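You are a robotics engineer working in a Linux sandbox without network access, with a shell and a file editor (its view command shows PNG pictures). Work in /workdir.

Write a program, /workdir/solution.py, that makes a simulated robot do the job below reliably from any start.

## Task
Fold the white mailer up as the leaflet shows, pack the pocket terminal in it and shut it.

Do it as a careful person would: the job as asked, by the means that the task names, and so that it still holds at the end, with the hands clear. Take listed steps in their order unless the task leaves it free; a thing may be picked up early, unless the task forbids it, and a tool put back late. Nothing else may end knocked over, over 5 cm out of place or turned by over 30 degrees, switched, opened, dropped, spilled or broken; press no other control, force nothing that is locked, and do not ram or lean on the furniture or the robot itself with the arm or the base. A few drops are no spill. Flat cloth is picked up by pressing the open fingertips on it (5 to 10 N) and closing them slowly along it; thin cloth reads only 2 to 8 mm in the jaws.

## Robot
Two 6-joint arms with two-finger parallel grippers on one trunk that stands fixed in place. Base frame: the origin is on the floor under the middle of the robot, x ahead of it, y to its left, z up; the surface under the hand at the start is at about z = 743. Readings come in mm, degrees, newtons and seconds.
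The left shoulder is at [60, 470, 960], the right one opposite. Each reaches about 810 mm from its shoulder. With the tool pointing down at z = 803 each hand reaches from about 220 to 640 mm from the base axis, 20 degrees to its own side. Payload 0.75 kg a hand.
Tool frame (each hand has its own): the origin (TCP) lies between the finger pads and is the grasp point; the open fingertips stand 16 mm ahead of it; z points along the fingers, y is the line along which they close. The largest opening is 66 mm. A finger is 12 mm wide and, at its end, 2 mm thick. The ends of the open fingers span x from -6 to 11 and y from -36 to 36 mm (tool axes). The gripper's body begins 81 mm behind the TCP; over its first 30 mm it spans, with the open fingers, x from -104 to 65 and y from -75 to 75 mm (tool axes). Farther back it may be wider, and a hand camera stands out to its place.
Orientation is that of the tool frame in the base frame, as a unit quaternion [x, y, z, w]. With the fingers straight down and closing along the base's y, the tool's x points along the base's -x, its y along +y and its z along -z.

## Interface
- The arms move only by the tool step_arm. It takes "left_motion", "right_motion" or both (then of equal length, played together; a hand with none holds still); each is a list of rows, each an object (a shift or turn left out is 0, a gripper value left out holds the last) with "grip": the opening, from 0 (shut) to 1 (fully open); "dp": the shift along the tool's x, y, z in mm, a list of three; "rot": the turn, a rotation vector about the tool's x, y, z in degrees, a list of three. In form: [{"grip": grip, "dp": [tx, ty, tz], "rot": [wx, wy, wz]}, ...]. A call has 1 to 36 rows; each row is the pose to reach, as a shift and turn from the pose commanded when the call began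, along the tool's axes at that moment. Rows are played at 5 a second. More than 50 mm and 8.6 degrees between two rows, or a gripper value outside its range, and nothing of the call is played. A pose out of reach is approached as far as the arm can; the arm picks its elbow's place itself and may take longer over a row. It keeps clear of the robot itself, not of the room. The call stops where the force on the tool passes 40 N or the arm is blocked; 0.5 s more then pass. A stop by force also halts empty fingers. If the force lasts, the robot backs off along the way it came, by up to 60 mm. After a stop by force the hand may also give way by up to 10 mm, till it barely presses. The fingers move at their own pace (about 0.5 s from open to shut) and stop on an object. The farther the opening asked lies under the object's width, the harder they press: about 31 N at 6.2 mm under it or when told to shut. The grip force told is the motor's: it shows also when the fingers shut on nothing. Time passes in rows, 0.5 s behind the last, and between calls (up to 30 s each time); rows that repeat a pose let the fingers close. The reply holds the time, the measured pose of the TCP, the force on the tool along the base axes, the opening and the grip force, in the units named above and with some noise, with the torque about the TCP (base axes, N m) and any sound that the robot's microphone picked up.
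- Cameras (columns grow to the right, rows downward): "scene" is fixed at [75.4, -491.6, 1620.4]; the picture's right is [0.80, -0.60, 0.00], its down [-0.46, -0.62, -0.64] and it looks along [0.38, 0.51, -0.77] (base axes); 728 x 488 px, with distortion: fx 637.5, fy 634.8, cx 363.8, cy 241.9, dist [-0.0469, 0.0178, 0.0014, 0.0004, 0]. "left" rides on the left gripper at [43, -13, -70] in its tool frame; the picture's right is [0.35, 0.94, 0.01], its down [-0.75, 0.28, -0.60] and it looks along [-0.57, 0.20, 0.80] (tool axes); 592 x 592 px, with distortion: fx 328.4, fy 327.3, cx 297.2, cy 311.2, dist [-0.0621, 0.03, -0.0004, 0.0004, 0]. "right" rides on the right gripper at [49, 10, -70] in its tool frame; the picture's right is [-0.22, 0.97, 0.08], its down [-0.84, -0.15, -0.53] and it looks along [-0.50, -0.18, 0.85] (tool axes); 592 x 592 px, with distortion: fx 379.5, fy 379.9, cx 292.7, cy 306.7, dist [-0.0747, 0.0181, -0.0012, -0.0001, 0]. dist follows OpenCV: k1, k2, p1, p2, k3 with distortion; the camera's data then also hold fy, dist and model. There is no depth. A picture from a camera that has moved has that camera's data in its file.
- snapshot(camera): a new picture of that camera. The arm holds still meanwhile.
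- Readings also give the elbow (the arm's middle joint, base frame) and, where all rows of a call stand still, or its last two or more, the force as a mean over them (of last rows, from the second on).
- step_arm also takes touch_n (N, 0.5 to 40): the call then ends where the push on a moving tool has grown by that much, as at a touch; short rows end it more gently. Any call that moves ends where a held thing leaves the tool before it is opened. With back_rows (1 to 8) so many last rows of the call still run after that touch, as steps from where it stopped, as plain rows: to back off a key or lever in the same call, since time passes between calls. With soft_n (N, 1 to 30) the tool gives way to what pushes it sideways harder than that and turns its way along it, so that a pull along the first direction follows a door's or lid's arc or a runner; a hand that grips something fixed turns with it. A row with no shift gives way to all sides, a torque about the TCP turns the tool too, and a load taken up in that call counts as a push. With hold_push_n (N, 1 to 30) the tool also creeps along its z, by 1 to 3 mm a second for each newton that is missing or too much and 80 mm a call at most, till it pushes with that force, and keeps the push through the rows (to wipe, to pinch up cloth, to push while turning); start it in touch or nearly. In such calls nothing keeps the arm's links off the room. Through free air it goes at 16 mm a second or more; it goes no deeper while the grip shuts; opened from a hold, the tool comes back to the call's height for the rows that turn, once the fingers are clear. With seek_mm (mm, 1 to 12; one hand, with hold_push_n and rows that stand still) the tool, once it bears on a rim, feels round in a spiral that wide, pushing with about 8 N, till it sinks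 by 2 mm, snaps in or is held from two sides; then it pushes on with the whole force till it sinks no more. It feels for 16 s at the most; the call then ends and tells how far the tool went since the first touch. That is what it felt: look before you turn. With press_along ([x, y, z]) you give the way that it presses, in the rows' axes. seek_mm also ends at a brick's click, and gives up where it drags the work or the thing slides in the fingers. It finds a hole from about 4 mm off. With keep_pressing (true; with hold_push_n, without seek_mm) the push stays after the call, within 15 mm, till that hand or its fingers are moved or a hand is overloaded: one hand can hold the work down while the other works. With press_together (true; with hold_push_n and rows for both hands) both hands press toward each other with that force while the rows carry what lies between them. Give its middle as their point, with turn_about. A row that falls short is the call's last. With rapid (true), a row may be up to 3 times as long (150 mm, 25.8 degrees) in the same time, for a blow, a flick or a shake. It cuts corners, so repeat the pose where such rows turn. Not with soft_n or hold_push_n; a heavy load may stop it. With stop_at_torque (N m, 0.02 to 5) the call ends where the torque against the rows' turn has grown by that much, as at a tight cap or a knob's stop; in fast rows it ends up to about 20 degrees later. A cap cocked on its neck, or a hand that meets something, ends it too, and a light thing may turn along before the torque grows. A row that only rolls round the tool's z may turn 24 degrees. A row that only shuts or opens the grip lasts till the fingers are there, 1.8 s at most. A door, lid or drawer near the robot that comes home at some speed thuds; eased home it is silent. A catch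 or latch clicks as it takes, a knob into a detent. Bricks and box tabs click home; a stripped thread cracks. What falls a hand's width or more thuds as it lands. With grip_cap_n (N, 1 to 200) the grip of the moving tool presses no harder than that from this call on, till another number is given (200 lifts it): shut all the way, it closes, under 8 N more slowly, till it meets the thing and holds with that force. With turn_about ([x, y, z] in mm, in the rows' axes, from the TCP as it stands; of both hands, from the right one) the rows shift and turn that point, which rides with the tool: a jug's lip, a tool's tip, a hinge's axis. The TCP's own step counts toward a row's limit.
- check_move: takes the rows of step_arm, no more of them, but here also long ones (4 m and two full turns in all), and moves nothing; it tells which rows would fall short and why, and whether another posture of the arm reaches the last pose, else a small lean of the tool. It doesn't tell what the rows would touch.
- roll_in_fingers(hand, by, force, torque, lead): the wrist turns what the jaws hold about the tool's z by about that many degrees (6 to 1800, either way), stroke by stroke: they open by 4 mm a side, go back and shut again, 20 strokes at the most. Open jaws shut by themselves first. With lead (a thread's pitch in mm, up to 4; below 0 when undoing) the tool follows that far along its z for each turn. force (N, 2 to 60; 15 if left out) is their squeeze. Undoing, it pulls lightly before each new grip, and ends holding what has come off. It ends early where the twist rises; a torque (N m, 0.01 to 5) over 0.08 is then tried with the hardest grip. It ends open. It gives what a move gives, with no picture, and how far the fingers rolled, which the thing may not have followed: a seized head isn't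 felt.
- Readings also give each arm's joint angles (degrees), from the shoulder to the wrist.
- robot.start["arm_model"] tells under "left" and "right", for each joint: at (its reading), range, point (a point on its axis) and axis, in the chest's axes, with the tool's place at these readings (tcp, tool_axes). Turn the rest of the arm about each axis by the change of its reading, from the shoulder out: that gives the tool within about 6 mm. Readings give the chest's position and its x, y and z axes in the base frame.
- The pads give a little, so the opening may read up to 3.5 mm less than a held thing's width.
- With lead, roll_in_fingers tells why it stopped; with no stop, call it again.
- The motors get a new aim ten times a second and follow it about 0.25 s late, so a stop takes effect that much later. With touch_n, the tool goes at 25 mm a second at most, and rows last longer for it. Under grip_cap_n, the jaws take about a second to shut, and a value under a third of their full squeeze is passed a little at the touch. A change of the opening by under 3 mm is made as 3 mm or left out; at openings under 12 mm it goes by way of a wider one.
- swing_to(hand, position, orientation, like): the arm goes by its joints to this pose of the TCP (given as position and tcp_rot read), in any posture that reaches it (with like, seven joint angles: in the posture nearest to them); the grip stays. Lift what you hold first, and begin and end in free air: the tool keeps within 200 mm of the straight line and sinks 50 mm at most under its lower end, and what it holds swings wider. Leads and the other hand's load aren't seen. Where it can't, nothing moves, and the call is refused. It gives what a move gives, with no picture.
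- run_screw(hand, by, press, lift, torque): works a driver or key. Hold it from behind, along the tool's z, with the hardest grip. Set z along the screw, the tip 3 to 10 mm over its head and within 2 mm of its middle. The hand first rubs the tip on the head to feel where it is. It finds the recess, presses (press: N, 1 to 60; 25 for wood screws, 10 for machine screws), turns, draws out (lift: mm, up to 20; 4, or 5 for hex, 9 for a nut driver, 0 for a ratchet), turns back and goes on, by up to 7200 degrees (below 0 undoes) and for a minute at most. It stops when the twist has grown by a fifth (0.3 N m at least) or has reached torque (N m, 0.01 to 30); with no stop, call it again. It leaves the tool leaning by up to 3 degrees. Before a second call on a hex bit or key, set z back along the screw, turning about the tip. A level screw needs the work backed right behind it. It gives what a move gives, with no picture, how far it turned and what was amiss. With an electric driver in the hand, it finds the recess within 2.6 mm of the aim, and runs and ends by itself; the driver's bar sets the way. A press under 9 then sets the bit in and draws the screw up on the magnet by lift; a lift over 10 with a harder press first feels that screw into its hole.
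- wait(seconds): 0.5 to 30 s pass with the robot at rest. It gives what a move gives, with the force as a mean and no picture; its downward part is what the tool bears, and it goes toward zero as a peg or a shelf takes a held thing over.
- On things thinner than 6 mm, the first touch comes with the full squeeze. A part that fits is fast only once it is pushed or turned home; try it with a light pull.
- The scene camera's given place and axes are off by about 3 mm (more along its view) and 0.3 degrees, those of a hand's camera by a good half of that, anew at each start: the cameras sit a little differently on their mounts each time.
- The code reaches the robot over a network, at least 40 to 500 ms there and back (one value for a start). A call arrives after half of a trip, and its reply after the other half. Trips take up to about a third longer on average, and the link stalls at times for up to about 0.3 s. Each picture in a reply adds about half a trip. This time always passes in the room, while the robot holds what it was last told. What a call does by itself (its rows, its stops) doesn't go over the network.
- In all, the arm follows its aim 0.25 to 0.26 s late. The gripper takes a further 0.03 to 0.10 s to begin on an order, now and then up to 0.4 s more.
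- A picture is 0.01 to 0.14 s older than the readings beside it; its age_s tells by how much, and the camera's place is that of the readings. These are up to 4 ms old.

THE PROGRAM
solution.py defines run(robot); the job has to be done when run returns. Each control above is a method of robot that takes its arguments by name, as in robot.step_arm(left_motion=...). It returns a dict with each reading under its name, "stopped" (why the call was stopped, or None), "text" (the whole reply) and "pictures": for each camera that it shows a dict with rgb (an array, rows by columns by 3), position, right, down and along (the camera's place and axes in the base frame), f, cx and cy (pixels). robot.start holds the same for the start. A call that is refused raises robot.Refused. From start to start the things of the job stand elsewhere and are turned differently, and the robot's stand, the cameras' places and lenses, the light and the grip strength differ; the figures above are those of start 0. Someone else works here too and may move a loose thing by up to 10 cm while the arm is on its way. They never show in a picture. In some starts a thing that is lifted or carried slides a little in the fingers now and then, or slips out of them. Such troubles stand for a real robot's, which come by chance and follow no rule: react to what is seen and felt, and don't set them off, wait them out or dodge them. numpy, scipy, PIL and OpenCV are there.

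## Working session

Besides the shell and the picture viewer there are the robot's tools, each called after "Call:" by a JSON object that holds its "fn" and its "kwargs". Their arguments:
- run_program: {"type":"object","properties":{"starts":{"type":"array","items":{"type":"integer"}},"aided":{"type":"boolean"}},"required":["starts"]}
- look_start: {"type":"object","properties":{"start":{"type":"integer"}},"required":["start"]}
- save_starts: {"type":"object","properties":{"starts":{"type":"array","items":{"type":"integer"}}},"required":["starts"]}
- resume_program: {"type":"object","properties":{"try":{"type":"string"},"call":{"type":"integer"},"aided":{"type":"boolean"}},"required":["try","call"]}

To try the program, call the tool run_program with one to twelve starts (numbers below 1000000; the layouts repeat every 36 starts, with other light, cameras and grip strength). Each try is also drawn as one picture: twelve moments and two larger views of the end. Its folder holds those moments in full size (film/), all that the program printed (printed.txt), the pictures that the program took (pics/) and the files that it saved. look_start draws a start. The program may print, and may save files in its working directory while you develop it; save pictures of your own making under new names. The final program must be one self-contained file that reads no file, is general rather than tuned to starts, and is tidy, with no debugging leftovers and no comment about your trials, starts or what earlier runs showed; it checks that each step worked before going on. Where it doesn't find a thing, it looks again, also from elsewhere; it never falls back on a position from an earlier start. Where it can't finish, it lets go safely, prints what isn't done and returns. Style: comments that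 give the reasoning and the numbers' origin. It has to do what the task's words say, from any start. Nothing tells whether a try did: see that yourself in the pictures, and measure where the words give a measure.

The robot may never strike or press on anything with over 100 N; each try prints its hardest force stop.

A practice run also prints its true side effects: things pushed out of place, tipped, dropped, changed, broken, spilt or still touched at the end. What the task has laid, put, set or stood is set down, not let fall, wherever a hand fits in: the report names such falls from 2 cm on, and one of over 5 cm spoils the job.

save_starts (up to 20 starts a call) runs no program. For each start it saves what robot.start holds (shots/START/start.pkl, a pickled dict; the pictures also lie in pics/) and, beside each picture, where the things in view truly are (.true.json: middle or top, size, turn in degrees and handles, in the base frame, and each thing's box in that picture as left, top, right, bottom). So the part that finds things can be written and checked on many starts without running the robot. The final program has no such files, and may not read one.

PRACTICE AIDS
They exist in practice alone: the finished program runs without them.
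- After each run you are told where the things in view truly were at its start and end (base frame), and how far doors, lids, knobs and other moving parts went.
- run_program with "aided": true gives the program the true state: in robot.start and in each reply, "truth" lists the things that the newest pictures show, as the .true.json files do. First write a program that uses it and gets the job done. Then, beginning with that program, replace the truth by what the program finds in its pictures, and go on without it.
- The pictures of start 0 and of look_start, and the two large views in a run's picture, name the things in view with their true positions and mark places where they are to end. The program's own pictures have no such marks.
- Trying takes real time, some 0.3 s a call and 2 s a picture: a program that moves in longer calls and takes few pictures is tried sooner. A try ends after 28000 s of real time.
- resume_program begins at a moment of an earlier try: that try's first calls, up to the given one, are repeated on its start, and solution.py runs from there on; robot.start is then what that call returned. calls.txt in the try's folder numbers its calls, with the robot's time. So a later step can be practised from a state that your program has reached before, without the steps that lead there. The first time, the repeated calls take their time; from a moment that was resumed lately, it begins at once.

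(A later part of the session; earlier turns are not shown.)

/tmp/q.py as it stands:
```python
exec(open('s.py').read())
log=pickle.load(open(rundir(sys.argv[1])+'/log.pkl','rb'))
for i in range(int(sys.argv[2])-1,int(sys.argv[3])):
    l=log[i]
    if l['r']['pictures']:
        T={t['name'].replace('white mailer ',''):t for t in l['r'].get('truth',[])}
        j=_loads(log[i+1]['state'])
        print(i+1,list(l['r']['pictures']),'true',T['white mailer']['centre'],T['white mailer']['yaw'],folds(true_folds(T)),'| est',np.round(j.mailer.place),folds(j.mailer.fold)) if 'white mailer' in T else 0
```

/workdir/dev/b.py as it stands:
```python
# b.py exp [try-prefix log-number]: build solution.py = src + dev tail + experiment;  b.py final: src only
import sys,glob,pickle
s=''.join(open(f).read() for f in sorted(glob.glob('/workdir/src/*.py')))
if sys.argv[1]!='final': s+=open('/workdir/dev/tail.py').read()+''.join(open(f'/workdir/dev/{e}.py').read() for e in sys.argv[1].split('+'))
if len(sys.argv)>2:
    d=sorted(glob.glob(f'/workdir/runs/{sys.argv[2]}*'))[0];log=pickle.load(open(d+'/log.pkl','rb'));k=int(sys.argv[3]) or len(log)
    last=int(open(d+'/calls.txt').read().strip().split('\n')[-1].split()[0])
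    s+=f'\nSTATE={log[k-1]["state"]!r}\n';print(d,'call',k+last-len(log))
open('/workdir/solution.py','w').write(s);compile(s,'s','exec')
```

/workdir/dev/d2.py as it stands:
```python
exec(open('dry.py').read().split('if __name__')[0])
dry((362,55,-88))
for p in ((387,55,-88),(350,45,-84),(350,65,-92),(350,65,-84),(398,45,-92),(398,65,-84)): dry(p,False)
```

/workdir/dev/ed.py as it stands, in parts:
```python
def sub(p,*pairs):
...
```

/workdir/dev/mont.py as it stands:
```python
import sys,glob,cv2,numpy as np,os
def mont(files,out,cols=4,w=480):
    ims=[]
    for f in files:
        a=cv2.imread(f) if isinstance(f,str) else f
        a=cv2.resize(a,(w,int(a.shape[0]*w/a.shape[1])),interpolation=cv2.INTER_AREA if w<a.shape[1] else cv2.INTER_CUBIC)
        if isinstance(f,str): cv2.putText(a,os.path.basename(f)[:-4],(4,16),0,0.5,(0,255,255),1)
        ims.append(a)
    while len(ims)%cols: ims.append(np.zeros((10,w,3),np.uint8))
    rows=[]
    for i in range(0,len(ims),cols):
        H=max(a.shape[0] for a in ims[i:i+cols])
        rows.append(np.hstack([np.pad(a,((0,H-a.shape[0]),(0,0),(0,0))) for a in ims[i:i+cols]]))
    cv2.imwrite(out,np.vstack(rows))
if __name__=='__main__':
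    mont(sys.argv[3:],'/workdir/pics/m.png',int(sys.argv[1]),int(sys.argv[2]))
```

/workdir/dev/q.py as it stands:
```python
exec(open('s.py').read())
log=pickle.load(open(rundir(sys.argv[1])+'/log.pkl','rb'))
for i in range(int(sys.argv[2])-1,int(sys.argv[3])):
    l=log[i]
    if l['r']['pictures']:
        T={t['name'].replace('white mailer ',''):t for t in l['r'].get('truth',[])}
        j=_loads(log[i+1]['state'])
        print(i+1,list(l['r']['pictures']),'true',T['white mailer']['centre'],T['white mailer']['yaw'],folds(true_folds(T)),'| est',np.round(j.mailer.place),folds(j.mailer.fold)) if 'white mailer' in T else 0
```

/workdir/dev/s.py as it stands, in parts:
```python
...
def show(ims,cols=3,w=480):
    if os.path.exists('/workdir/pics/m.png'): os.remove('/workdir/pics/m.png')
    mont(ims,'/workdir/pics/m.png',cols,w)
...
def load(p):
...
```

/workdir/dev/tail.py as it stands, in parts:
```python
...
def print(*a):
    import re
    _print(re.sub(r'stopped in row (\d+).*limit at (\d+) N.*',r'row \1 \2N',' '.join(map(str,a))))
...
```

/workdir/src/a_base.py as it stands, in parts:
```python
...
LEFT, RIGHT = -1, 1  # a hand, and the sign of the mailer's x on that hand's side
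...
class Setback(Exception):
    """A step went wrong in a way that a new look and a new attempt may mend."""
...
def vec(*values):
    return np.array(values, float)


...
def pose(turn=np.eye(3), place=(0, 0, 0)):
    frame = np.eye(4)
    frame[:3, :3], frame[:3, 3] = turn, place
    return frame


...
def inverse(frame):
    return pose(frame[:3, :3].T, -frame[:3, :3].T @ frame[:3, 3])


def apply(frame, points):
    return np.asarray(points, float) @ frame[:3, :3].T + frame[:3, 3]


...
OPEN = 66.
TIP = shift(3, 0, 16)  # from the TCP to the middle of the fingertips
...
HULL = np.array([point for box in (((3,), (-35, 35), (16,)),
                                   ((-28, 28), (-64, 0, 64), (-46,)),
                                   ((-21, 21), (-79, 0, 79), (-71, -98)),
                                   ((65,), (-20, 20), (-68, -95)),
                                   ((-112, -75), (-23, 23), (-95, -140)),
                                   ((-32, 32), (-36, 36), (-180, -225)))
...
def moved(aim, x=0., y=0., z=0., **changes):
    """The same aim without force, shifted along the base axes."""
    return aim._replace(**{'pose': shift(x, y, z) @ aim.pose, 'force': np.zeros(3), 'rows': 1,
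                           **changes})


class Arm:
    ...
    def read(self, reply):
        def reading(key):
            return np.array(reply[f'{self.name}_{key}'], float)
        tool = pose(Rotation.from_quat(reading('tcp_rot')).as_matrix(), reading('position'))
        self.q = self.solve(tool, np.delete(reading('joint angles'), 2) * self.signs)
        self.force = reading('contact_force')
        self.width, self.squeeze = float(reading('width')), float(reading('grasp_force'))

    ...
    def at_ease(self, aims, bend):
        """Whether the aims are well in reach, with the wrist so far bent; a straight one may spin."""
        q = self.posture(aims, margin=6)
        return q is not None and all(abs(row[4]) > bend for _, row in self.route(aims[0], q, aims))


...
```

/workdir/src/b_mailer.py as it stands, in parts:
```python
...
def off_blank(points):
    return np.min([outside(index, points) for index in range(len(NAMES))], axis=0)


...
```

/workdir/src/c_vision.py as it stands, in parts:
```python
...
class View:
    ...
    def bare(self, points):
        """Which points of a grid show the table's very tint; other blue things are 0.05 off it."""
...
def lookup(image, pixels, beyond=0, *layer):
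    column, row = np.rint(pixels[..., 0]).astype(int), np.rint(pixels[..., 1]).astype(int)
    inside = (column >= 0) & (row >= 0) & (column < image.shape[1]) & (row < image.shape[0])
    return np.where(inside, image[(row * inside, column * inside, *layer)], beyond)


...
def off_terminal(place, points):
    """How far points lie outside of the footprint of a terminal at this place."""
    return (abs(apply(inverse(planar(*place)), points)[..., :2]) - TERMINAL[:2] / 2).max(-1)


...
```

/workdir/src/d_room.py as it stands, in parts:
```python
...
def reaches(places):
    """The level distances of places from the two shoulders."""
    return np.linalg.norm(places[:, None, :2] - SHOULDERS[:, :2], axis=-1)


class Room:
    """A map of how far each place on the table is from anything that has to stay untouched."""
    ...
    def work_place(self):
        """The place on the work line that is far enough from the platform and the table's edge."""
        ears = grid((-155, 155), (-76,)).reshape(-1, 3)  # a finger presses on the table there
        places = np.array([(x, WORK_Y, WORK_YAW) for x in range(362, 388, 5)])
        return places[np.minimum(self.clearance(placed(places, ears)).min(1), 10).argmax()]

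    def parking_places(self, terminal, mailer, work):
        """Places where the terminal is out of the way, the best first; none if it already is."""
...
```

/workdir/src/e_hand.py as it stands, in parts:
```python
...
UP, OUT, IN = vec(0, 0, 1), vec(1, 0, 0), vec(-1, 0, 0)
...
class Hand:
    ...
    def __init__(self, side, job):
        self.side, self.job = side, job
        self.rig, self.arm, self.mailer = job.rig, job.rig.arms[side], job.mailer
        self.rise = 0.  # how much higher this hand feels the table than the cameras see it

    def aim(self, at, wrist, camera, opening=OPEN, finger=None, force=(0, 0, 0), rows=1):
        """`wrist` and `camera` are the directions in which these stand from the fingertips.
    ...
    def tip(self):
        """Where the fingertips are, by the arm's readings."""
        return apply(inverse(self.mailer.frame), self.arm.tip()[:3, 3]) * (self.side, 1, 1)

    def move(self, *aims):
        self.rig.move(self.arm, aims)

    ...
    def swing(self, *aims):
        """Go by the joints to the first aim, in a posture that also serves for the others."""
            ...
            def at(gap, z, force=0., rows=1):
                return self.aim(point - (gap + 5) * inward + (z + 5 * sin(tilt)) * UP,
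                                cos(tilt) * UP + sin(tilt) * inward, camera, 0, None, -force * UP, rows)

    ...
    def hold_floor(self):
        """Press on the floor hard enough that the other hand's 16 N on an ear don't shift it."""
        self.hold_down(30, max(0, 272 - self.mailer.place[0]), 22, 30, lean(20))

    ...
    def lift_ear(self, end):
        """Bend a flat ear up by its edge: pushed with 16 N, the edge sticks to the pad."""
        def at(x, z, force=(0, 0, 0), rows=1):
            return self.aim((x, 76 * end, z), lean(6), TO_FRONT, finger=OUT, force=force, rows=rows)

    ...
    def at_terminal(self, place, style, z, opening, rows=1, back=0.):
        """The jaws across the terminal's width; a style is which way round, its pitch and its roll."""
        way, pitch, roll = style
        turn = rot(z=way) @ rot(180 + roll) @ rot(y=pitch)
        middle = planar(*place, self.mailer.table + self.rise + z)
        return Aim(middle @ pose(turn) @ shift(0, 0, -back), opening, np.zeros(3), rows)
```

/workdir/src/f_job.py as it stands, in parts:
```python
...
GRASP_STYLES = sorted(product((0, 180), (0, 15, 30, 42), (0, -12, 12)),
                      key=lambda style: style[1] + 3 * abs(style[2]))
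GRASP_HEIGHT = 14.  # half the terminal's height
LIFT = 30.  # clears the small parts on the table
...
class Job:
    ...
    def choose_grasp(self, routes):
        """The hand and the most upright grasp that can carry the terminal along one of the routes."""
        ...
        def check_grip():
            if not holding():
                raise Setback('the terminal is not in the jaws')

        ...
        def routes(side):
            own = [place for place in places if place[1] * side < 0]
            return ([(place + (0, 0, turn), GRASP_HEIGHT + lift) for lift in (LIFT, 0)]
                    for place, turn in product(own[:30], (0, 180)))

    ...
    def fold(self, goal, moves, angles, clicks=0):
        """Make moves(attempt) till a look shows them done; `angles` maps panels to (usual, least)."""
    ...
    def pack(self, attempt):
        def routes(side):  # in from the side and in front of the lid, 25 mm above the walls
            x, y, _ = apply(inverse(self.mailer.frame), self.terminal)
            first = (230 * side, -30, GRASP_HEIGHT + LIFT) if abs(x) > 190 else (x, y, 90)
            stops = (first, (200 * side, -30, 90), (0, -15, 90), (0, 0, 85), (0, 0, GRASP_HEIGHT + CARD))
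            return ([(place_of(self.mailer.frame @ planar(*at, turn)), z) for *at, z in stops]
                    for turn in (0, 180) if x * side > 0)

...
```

View /workdir/pics/m.png

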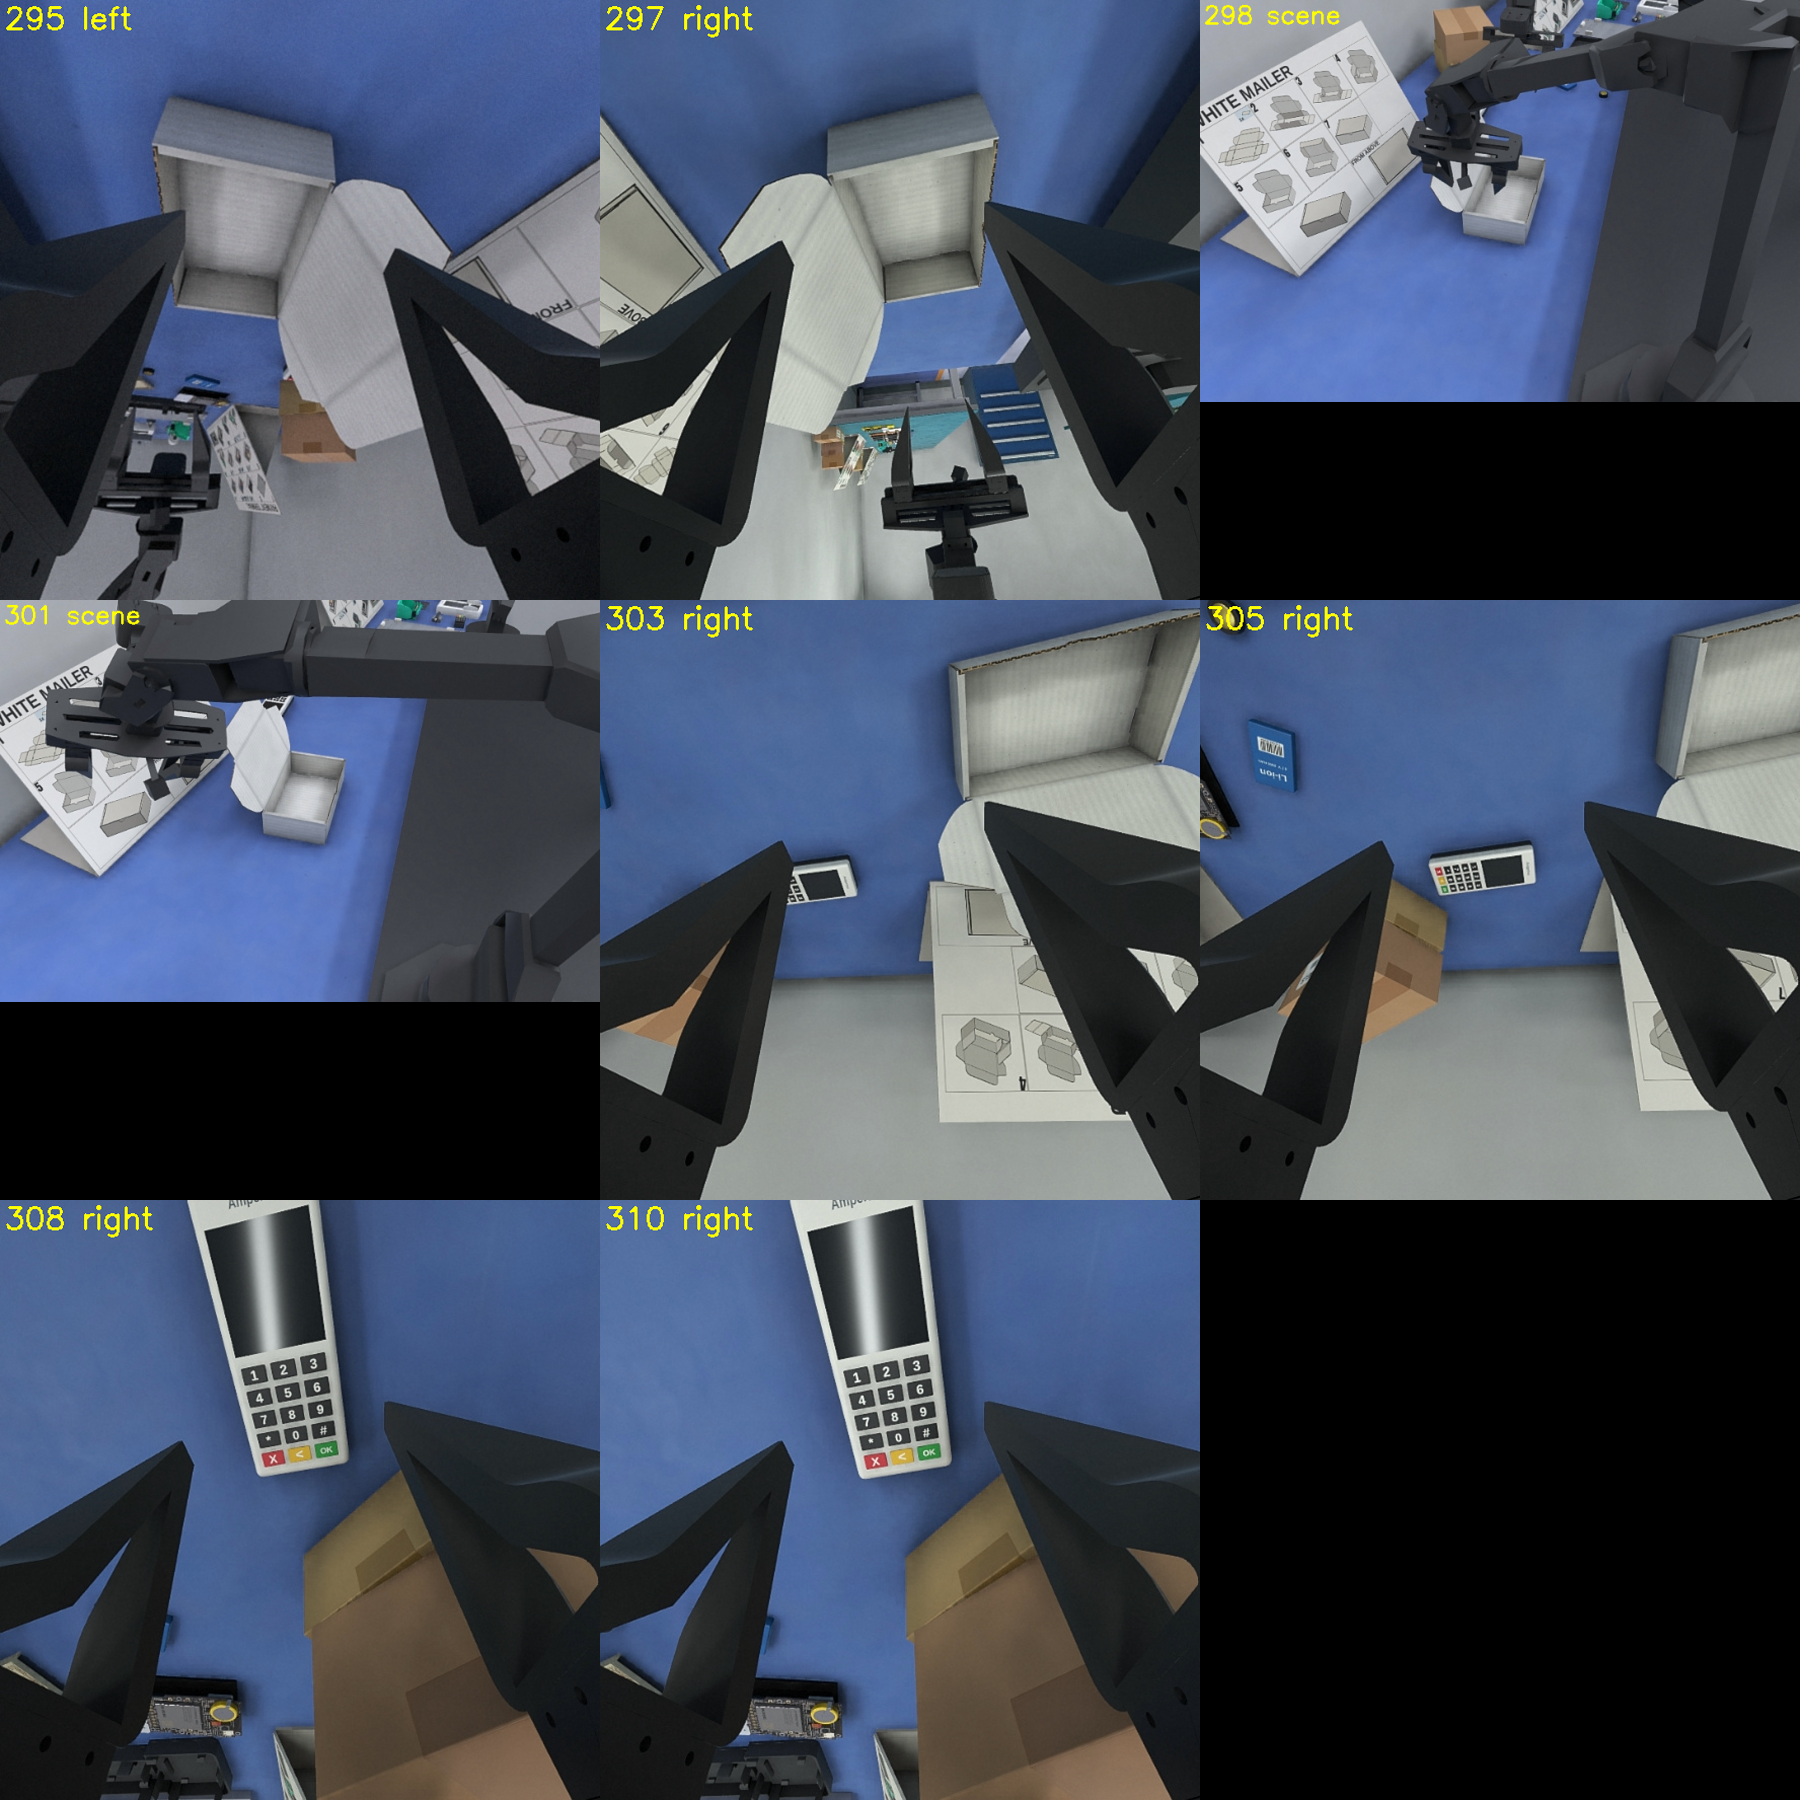

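```bash
cd /workdir/dev
cat ed.py; grep -l touch_n *.py old/* 2>/dev/null; python - <<'E'
exec(open('s.py').read())
for d in sorted(glob.glob('/workdir/runs/08[1-4]*')):
    log=pickle.load(open(d+'/log.pkl','rb'))
    F=np.array([l['r'][k] for l in log if l['control']=='swing_to' and 'view' in l['where'] for k in('left_contact_force','right_contact_force')])
    print(d[-11:],np.abs(F).max(0),end=' | ')
E
```

```text
def sub(p,*pairs):
    import glob
    p=p if '/' in p else glob.glob(f'/workdir/src/{p}*')[0];s=open(p).read()
    for a,b in pairs:
        if isinstance(a,tuple):
            assert s.count(a[0])==1,(a,s.count(a[0]));i=s.index(a[0]);k=s.index(a[1],i+1) if a[1] else len(s);s=s[:i]+b+s[k:]
        else:
            assert s.count(a)==1,(a,s.count(a));s=s.replace(a,b)
    open(p,'w').write(s)
081_start22 [5.8 5.2 2.4] | 081_start27 [4.2 5.1 3.1] | 081_start30 [3.7 4.5 2.9] | 081_start32 [5.7 5.1 2.5] | 082_start18 [3.4 3.4 2.6] | 082_start31 [3.5 5.5 2.2] | 082_start32 [6.5 5.1 2.4] | 082_start33 [3.5 3.2 2.1] | 082_start35 [4.4 5.  2.5] | 083_start14 [5.4 6.  2.6] | 083_start15 [4.3 4.  2.4] | 083_start16 [3.9 5.1 2.3] | 083_start17 [4.9 3.6 2.2] | 083_start19 [4.7 5.2 3.4] | 083_start68 [5.3 5.1 2.4] | 084_start20 [4.5 5.4 1.8] | 084_start23 [3.8 5.2 2.7] | 084_start25 [6.  5.4 2.6] | 084_start26 [4.4 4.  2.3] | 084_start28 [4.5 4.7 2.3] | 084_start29 [5.7 4.5 3.2] | 084_start34 [4.5 4.7 2.6] | 
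```

```bash
cd /workdir/dev; python - <<'E'
from ed import sub
sub('e',
("""    def follow(self, aims, rest):""","""    def advance(self, *aims):
        \"\"\"Move, and check that nothing has held the hand back; in free air it misses by 5 mm.\"\"\"
        self.move(*aims)
        if np.linalg.norm((self.arm.tip() - aims[-1].pose)[:3, 3]) > 9:
            raise Setback(f'something is in the way of the {self.arm.name} hand')

    def follow(self, aims, rest):"""),
(("        if self.mailer.fold['wall', end] < 35:\n            route","        route += [*[at(*row"),
"""        if self.mailer.fold['wall', end] < 35:
            entry = [flat(190, 24, 80), flat(158, 24, 15), flat(155, 24, 4.5, 3),
                     flat(130, 30, 4.8, 3)]
            route = [flat(112, 41, 6, 2, 1), flat(96, 41, 5, 3), flat(87, 41, 0, 5, -2),
                     at(85, 5, 39, 0, up=41, rows=4)]
        else:  # there is room under the wall already
            entry = [moved(at(190, *levering[0][1:]), z=80), moved(at(165, *levering[0][1:]))]
            route = []
"""),
("""        at = partial(self.at_wall, end)
        levering =""","""        at = partial(self.at_wall, end)

        def flat(x, up, z, rows=1, lifting=0.):
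            return moved(at(x, 0, 40, 0, up=up), z=z, rows=rows, force=lifting * UP)

        levering ="""),
("""        self.swing(*route, *folding)
        self.move(*route)""","""        self.swing(*entry, *route, *folding)
        self.advance(*entry)
        self.move(*route)"""))
sub('d',
(("    def __init__(self, views, mailer, terminal):","    def work_place"),
'''    def __init__(self, views, mailer, terminal):
        def bare_behind(*heights):
            return np.any([view.bare(self.CELLS + [0, 0, mailer.table + height])
                           for view, height in product(views, heights)], axis=0)

        def distances(free):
            free = cv2.medianBlur(free.astype(np.uint8), 3)
            return self.CELL * (cv2.distanceTransform(free, cv2.DIST_L2, 5)
                                - cv2.distanceTransform(1 - free, cv2.DIST_L2, 5))

        free = bare_behind(0) | (off_blank(apply(inverse(mailer.frame), self.CELLS)) < 8)
        free |= off_terminal(terminal, self.CELLS) < 25  # with the table that it hides
        # A thing is low if some view shows the table through the air above it.
        self.to_any, self.to_tall = distances(free), distances(free | bare_behind(25, 50, 75, 100))

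    def clearance(self, points, tall=False):
        """The level distance of points from any thing, or from the tall ones only."""
        cells = (points - self.CELLS[0, 0]) / self.CELL
        return lookup(self.to_tall if tall else self.to_any, cells, -99.)

'''),
("""                 - .1 * np.maximum(reaches(places).min(1), 500))""",
"""                 - .1 * np.maximum(reaches(places).min(1), 500)
                 + .1 * np.minimum(self.clearance(places, tall=True), 150))  # the hand's span"""))
sub('f',
("GRASP_STYLES = sorted(product((0, 180), (0, 15, 30, 42), (0, -12, 12)),\n                      key=lambda style: style[1] + 3 * abs(style[2]))",
 "GRASP_STYLES = sorted(product((0, 180), (0, 15, -15, 30, 42), (0, -12, 12)),\n                      key=lambda style: abs(style[1]) + 3 * abs(style[2]))"),
(("        for bend, style, side in product((8, 0)","        raise Setback('the terminal is out of reach')"),
'''        def fits(aims):
            hull = np.vstack([apply(aim.pose @ inverse(TIP), HULL) for aim in aims])
            low = hull[hull[:, 2] < self.mailer.table + TALL]
            return self.room.clearance(low, tall=True).min() > gap and hand.arm.at_ease(aims, bend)

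        styles = sorted(GRASP_STYLES, key=self.failed_grasps.count)
        for gap, bend, style, side in product((15, -10, -np.inf), (8, 0), styles, (RIGHT, LEFT)):
            hand = self.hands[side]
            pick = [hand.at_terminal(self.terminal, style, GRASP_HEIGHT + lift, OPEN, back=back)
                    for back, lift in ((130, 0), (0, 0), (0, LIFT))]
            for route in routes(side) if fits(pick) else ():
                aims = pick + [hand.at_terminal(place, style, z, 0) for place, z in route]
                if fits(aims):
                    return hand, style, route, aims
'''),
("LIFT = 30.  # clears the small parts on the table\n","LIFT, TALL = 30., 190.  # heights that clear the small parts, and the stacked cartons\n"),
("        self.sightings = []\n","        self.sightings, self.failed_grasps = [], []\n"),
("""        hand.move(*[at(self.terminal, GRASP_HEIGHT, OPEN, 3, back) for back in (60, 25, 0)],
                  at(self.terminal, GRASP_HEIGHT, 0, 4))
        check_grip()
""","""        self.failed_grasps.append(style)  # until it has worked
        for back in (70, 45, 22, 0):
            hand.advance(at(self.terminal, GRASP_HEIGHT, OPEN, 3, back))
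        hand.move(at(self.terminal, GRASP_HEIGHT, 0, 4))
        check_grip()
        self.failed_grasps.pop()
"""),
("""        self.lifted_ears[end].add(side)
        holder.hold_floor()
        if max(self.mailer.fold['ear', side, end], self.mailer.fold['wall', end]) < 15:
            worker.lift_ear(end)
""","""        fold, lifted = self.mailer.fold, self.lifted_ears[end]
        holder.hold_floor()
        # The ears are at the pictures' borders, where small angles don't show well.
        if fold['wall', end] < 15 and (side not in lifted or fold['ear', side, end] < 28):
            lifted.add(side)
            worker.lift_ear(end)
"""))
E
cat > u.py <<'E'
# tall map + grasp choice for logged runs
exec(open('s.py').read())
ims=[]
for r in sys.argv[1:]:
    L=load(r);S=[x for x in L if 'survey' in x[4] and 'search_terminal' not in x[4]]
    P=[x for x in L if 'carry_terminal' in x[4] and 'pack' in x[4] and 'view' not in x[4] and 'overviews' not in x[4]]
    j0=[x for x in L if x[3].room][0][3]
    room=Room([x[1]() for x in S],j0.mailer,j0.terminal) if 0 else None
    views=[x[1]() for x in S]
    for v in views:
        v.arm={'left':j0.rig.arms[-1],'right':j0.rig.arms[1],'scene':j0.rig.stand}[v.arm.name]
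    t0=time.time();room=Room(views,j0.mailer,j0.terminal);t1=time.time()-t0
    im=np.zeros((*room.to_any.shape,3),np.uint8)+255;im[room.to_any<0]=(160,160,160);im[room.to_tall<0]=(60,60,60)
    pl=room.parking_places(j0.terminal,j0.mailer,room.work_place())
    def dot(p,c,r=3): cv2.circle(im,tuple(np.int32((vec(*p[:2])-room.CELLS[0,0,:2])/4)),r,c,-1)
    out=[r,'%.1fs'%t1,'park',pl[0] if pl else None]
    if pl: dot(pl[0],(0,200,0))
    if P:
        j=P[0][3];j.room=room;j.failed_grasps=[];dot(j.terminal,(0,0,255))
        class Stop(Exception): pass
        def ct(routes): raise Stop(j.choose_grasp(routes))
        j.carry_terminal=ct
        for term in [j.terminal]+pl[:1]:
          j.terminal=term;t0=time.time()
          try: j.pack(0)
          except Stop as s:
            hand,style,route,aims=s.args[0];hull=np.vstack([apply(a.pose@inverse(TIP),HULL) for a in aims]);hull=hull[hull[:,2]<j.mailer.table+190]
            out+=[term,hand.side,style,'gap %.0f'%room.clearance(hull,True).min(),'%.1fs'%(time.time()-t0)]
          except Setback as e: out+=[term,e]
        for p in hull: dot(p,(255,0,0),0)
    print(*out)
    ims.append(cv2.resize(np.ascontiguousarray(im.transpose(1,0,2)[::-1,::-1]),None,fx=2,fy=2,interpolation=0))
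show(ims,3,560)
E
python u.py 084_start23 084_start20 084_start25 084_start26 084_start29 084_start34 083_start14 083_start68 083_start15
```

```text
084_start23 0.5s park [ 530. -225.   90.] [ 533. -257.   90.] 1 (180, 15, 0) gap 56 0.1s [ 530. -225.   90.] 1 (180, 15, 0) gap 43 0.1s
084_start20 0.5s park None [ 534. -325.   -5.] 1 (0, -15, 0) gap 30 0.1s
084_start25 0.6s park [ 410. -345.    0.] [ 408. -352. -180.] 1 (0, 15, 0) gap 30 0.1s [ 410. -345.    0.] 1 (0, -15, 0) gap 38 0.1s
084_start26 0.6s park [ 530. -300.   90.] [ 530. -305.   60.] 1 (0, 15, 0) gap 56 0.1s [ 530. -300.   90.] 1 (0, 15, 0) gap 56 0.1s
084_start29 0.5s park [ 395. -345.    0.] [ 366. -353. -179.] 1 (0, 15, 0) gap 16 0.1s [ 395. -345.    0.] 1 (0, -15, 0) gap 16 0.1s
084_start34 0.6s park [ 425. -345.    0.] [ 428. -352.    0.] 1 (0, -15, 0) gap 84 0.1s [ 425. -345.    0.] 1 (0, -15, 0) gap 87 0.1s
083_start14 0.6s park [ 335. -345.    0.] [ 338. -354.    0.] 1 (0, -15, 0) gap 76 0.1s [ 335. -345.    0.] 1 (0, -15, 0) gap 72 0.1s
083_start68 0.6s park [ 530. -285.   90.] [ 533. -286.  -90.] 1 (0, 15, 0) gap 22 0.1s [ 530. -285.   90.] 1 (0, 15, 0) gap 22 0.1s
083_start15 0.6s park [ 530. -300.   60.] [ 531. -309.   59.] 1 (0, 30, 12) gap 26 0.4s [ 530. -300.   60.] 1 (0, 30, 12) gap 26 0.4s
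```

View /workdir/pics/m.png

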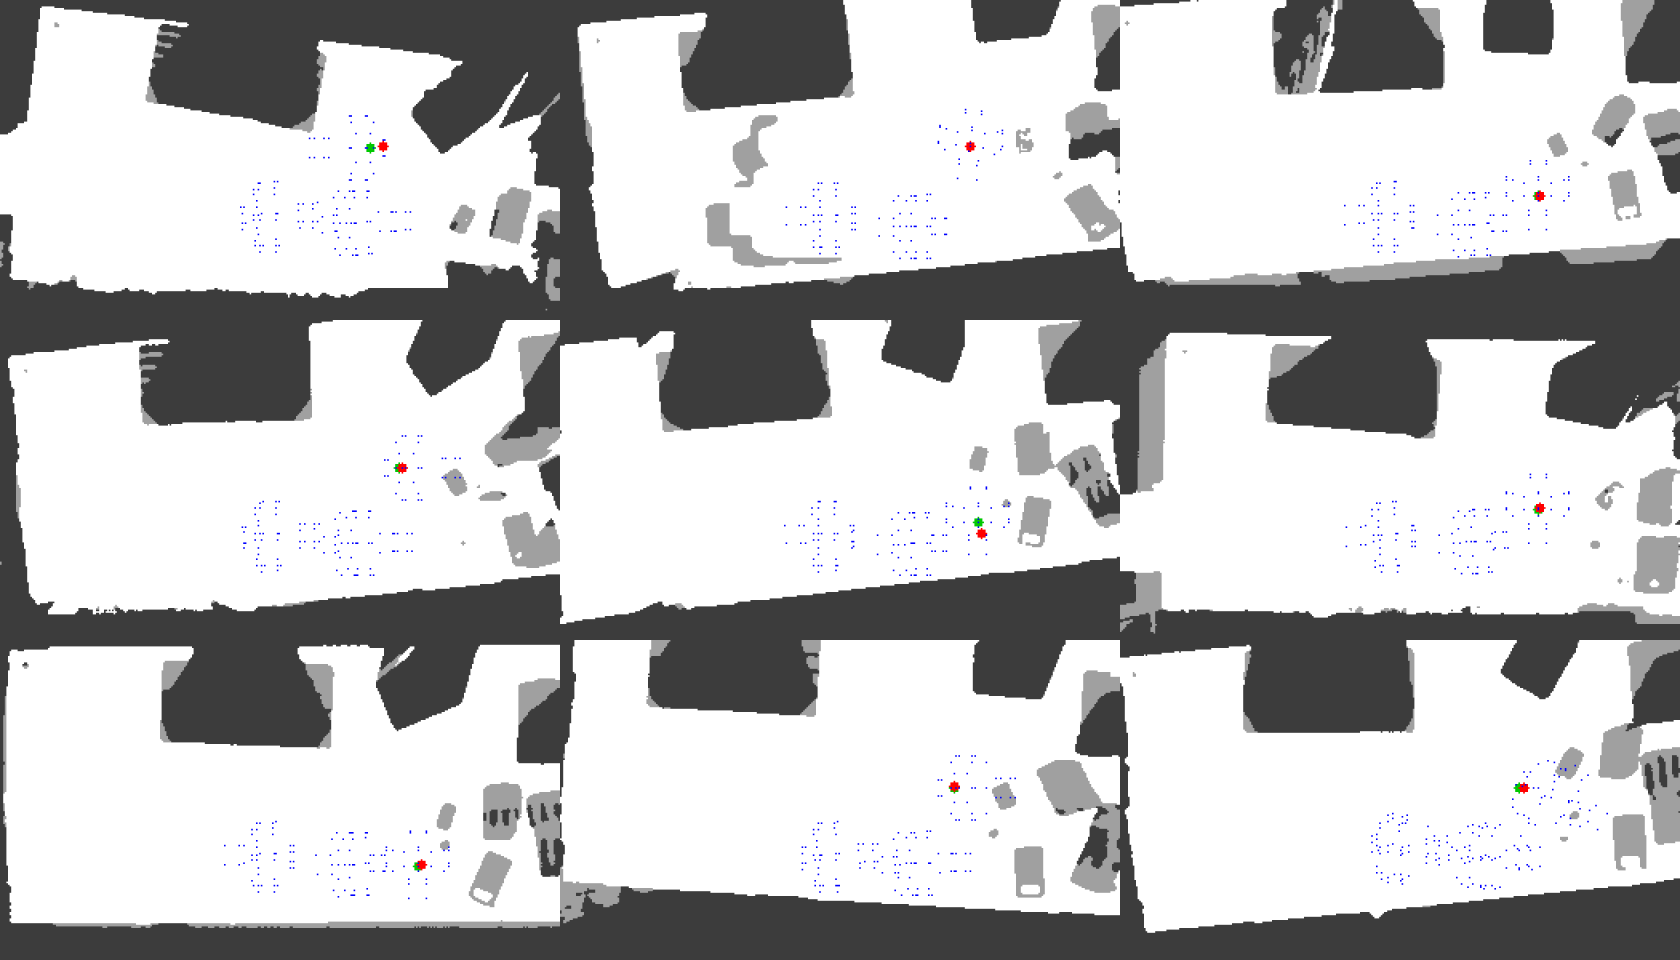

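```bash
cd /workdir/dev; cat x.py; python b.py x; python d2.py 2>&1 | tail -8
```

```text
QUIET=True
def main(j): steps(j);print("END")
  File "<string>", line 50, in dry
  File "<string>", line 1978, in do
  File "<string>", line 39, in attempt
  File "<string>", line 1933, in pack
  File "<string>", line 1720, in carry_terminal
  File "<string>", line 1711, in choose_grasp
  File "<string>", line 1704, in fits
AttributeError: 'NoneType' object has no attribute 'clearance'
```

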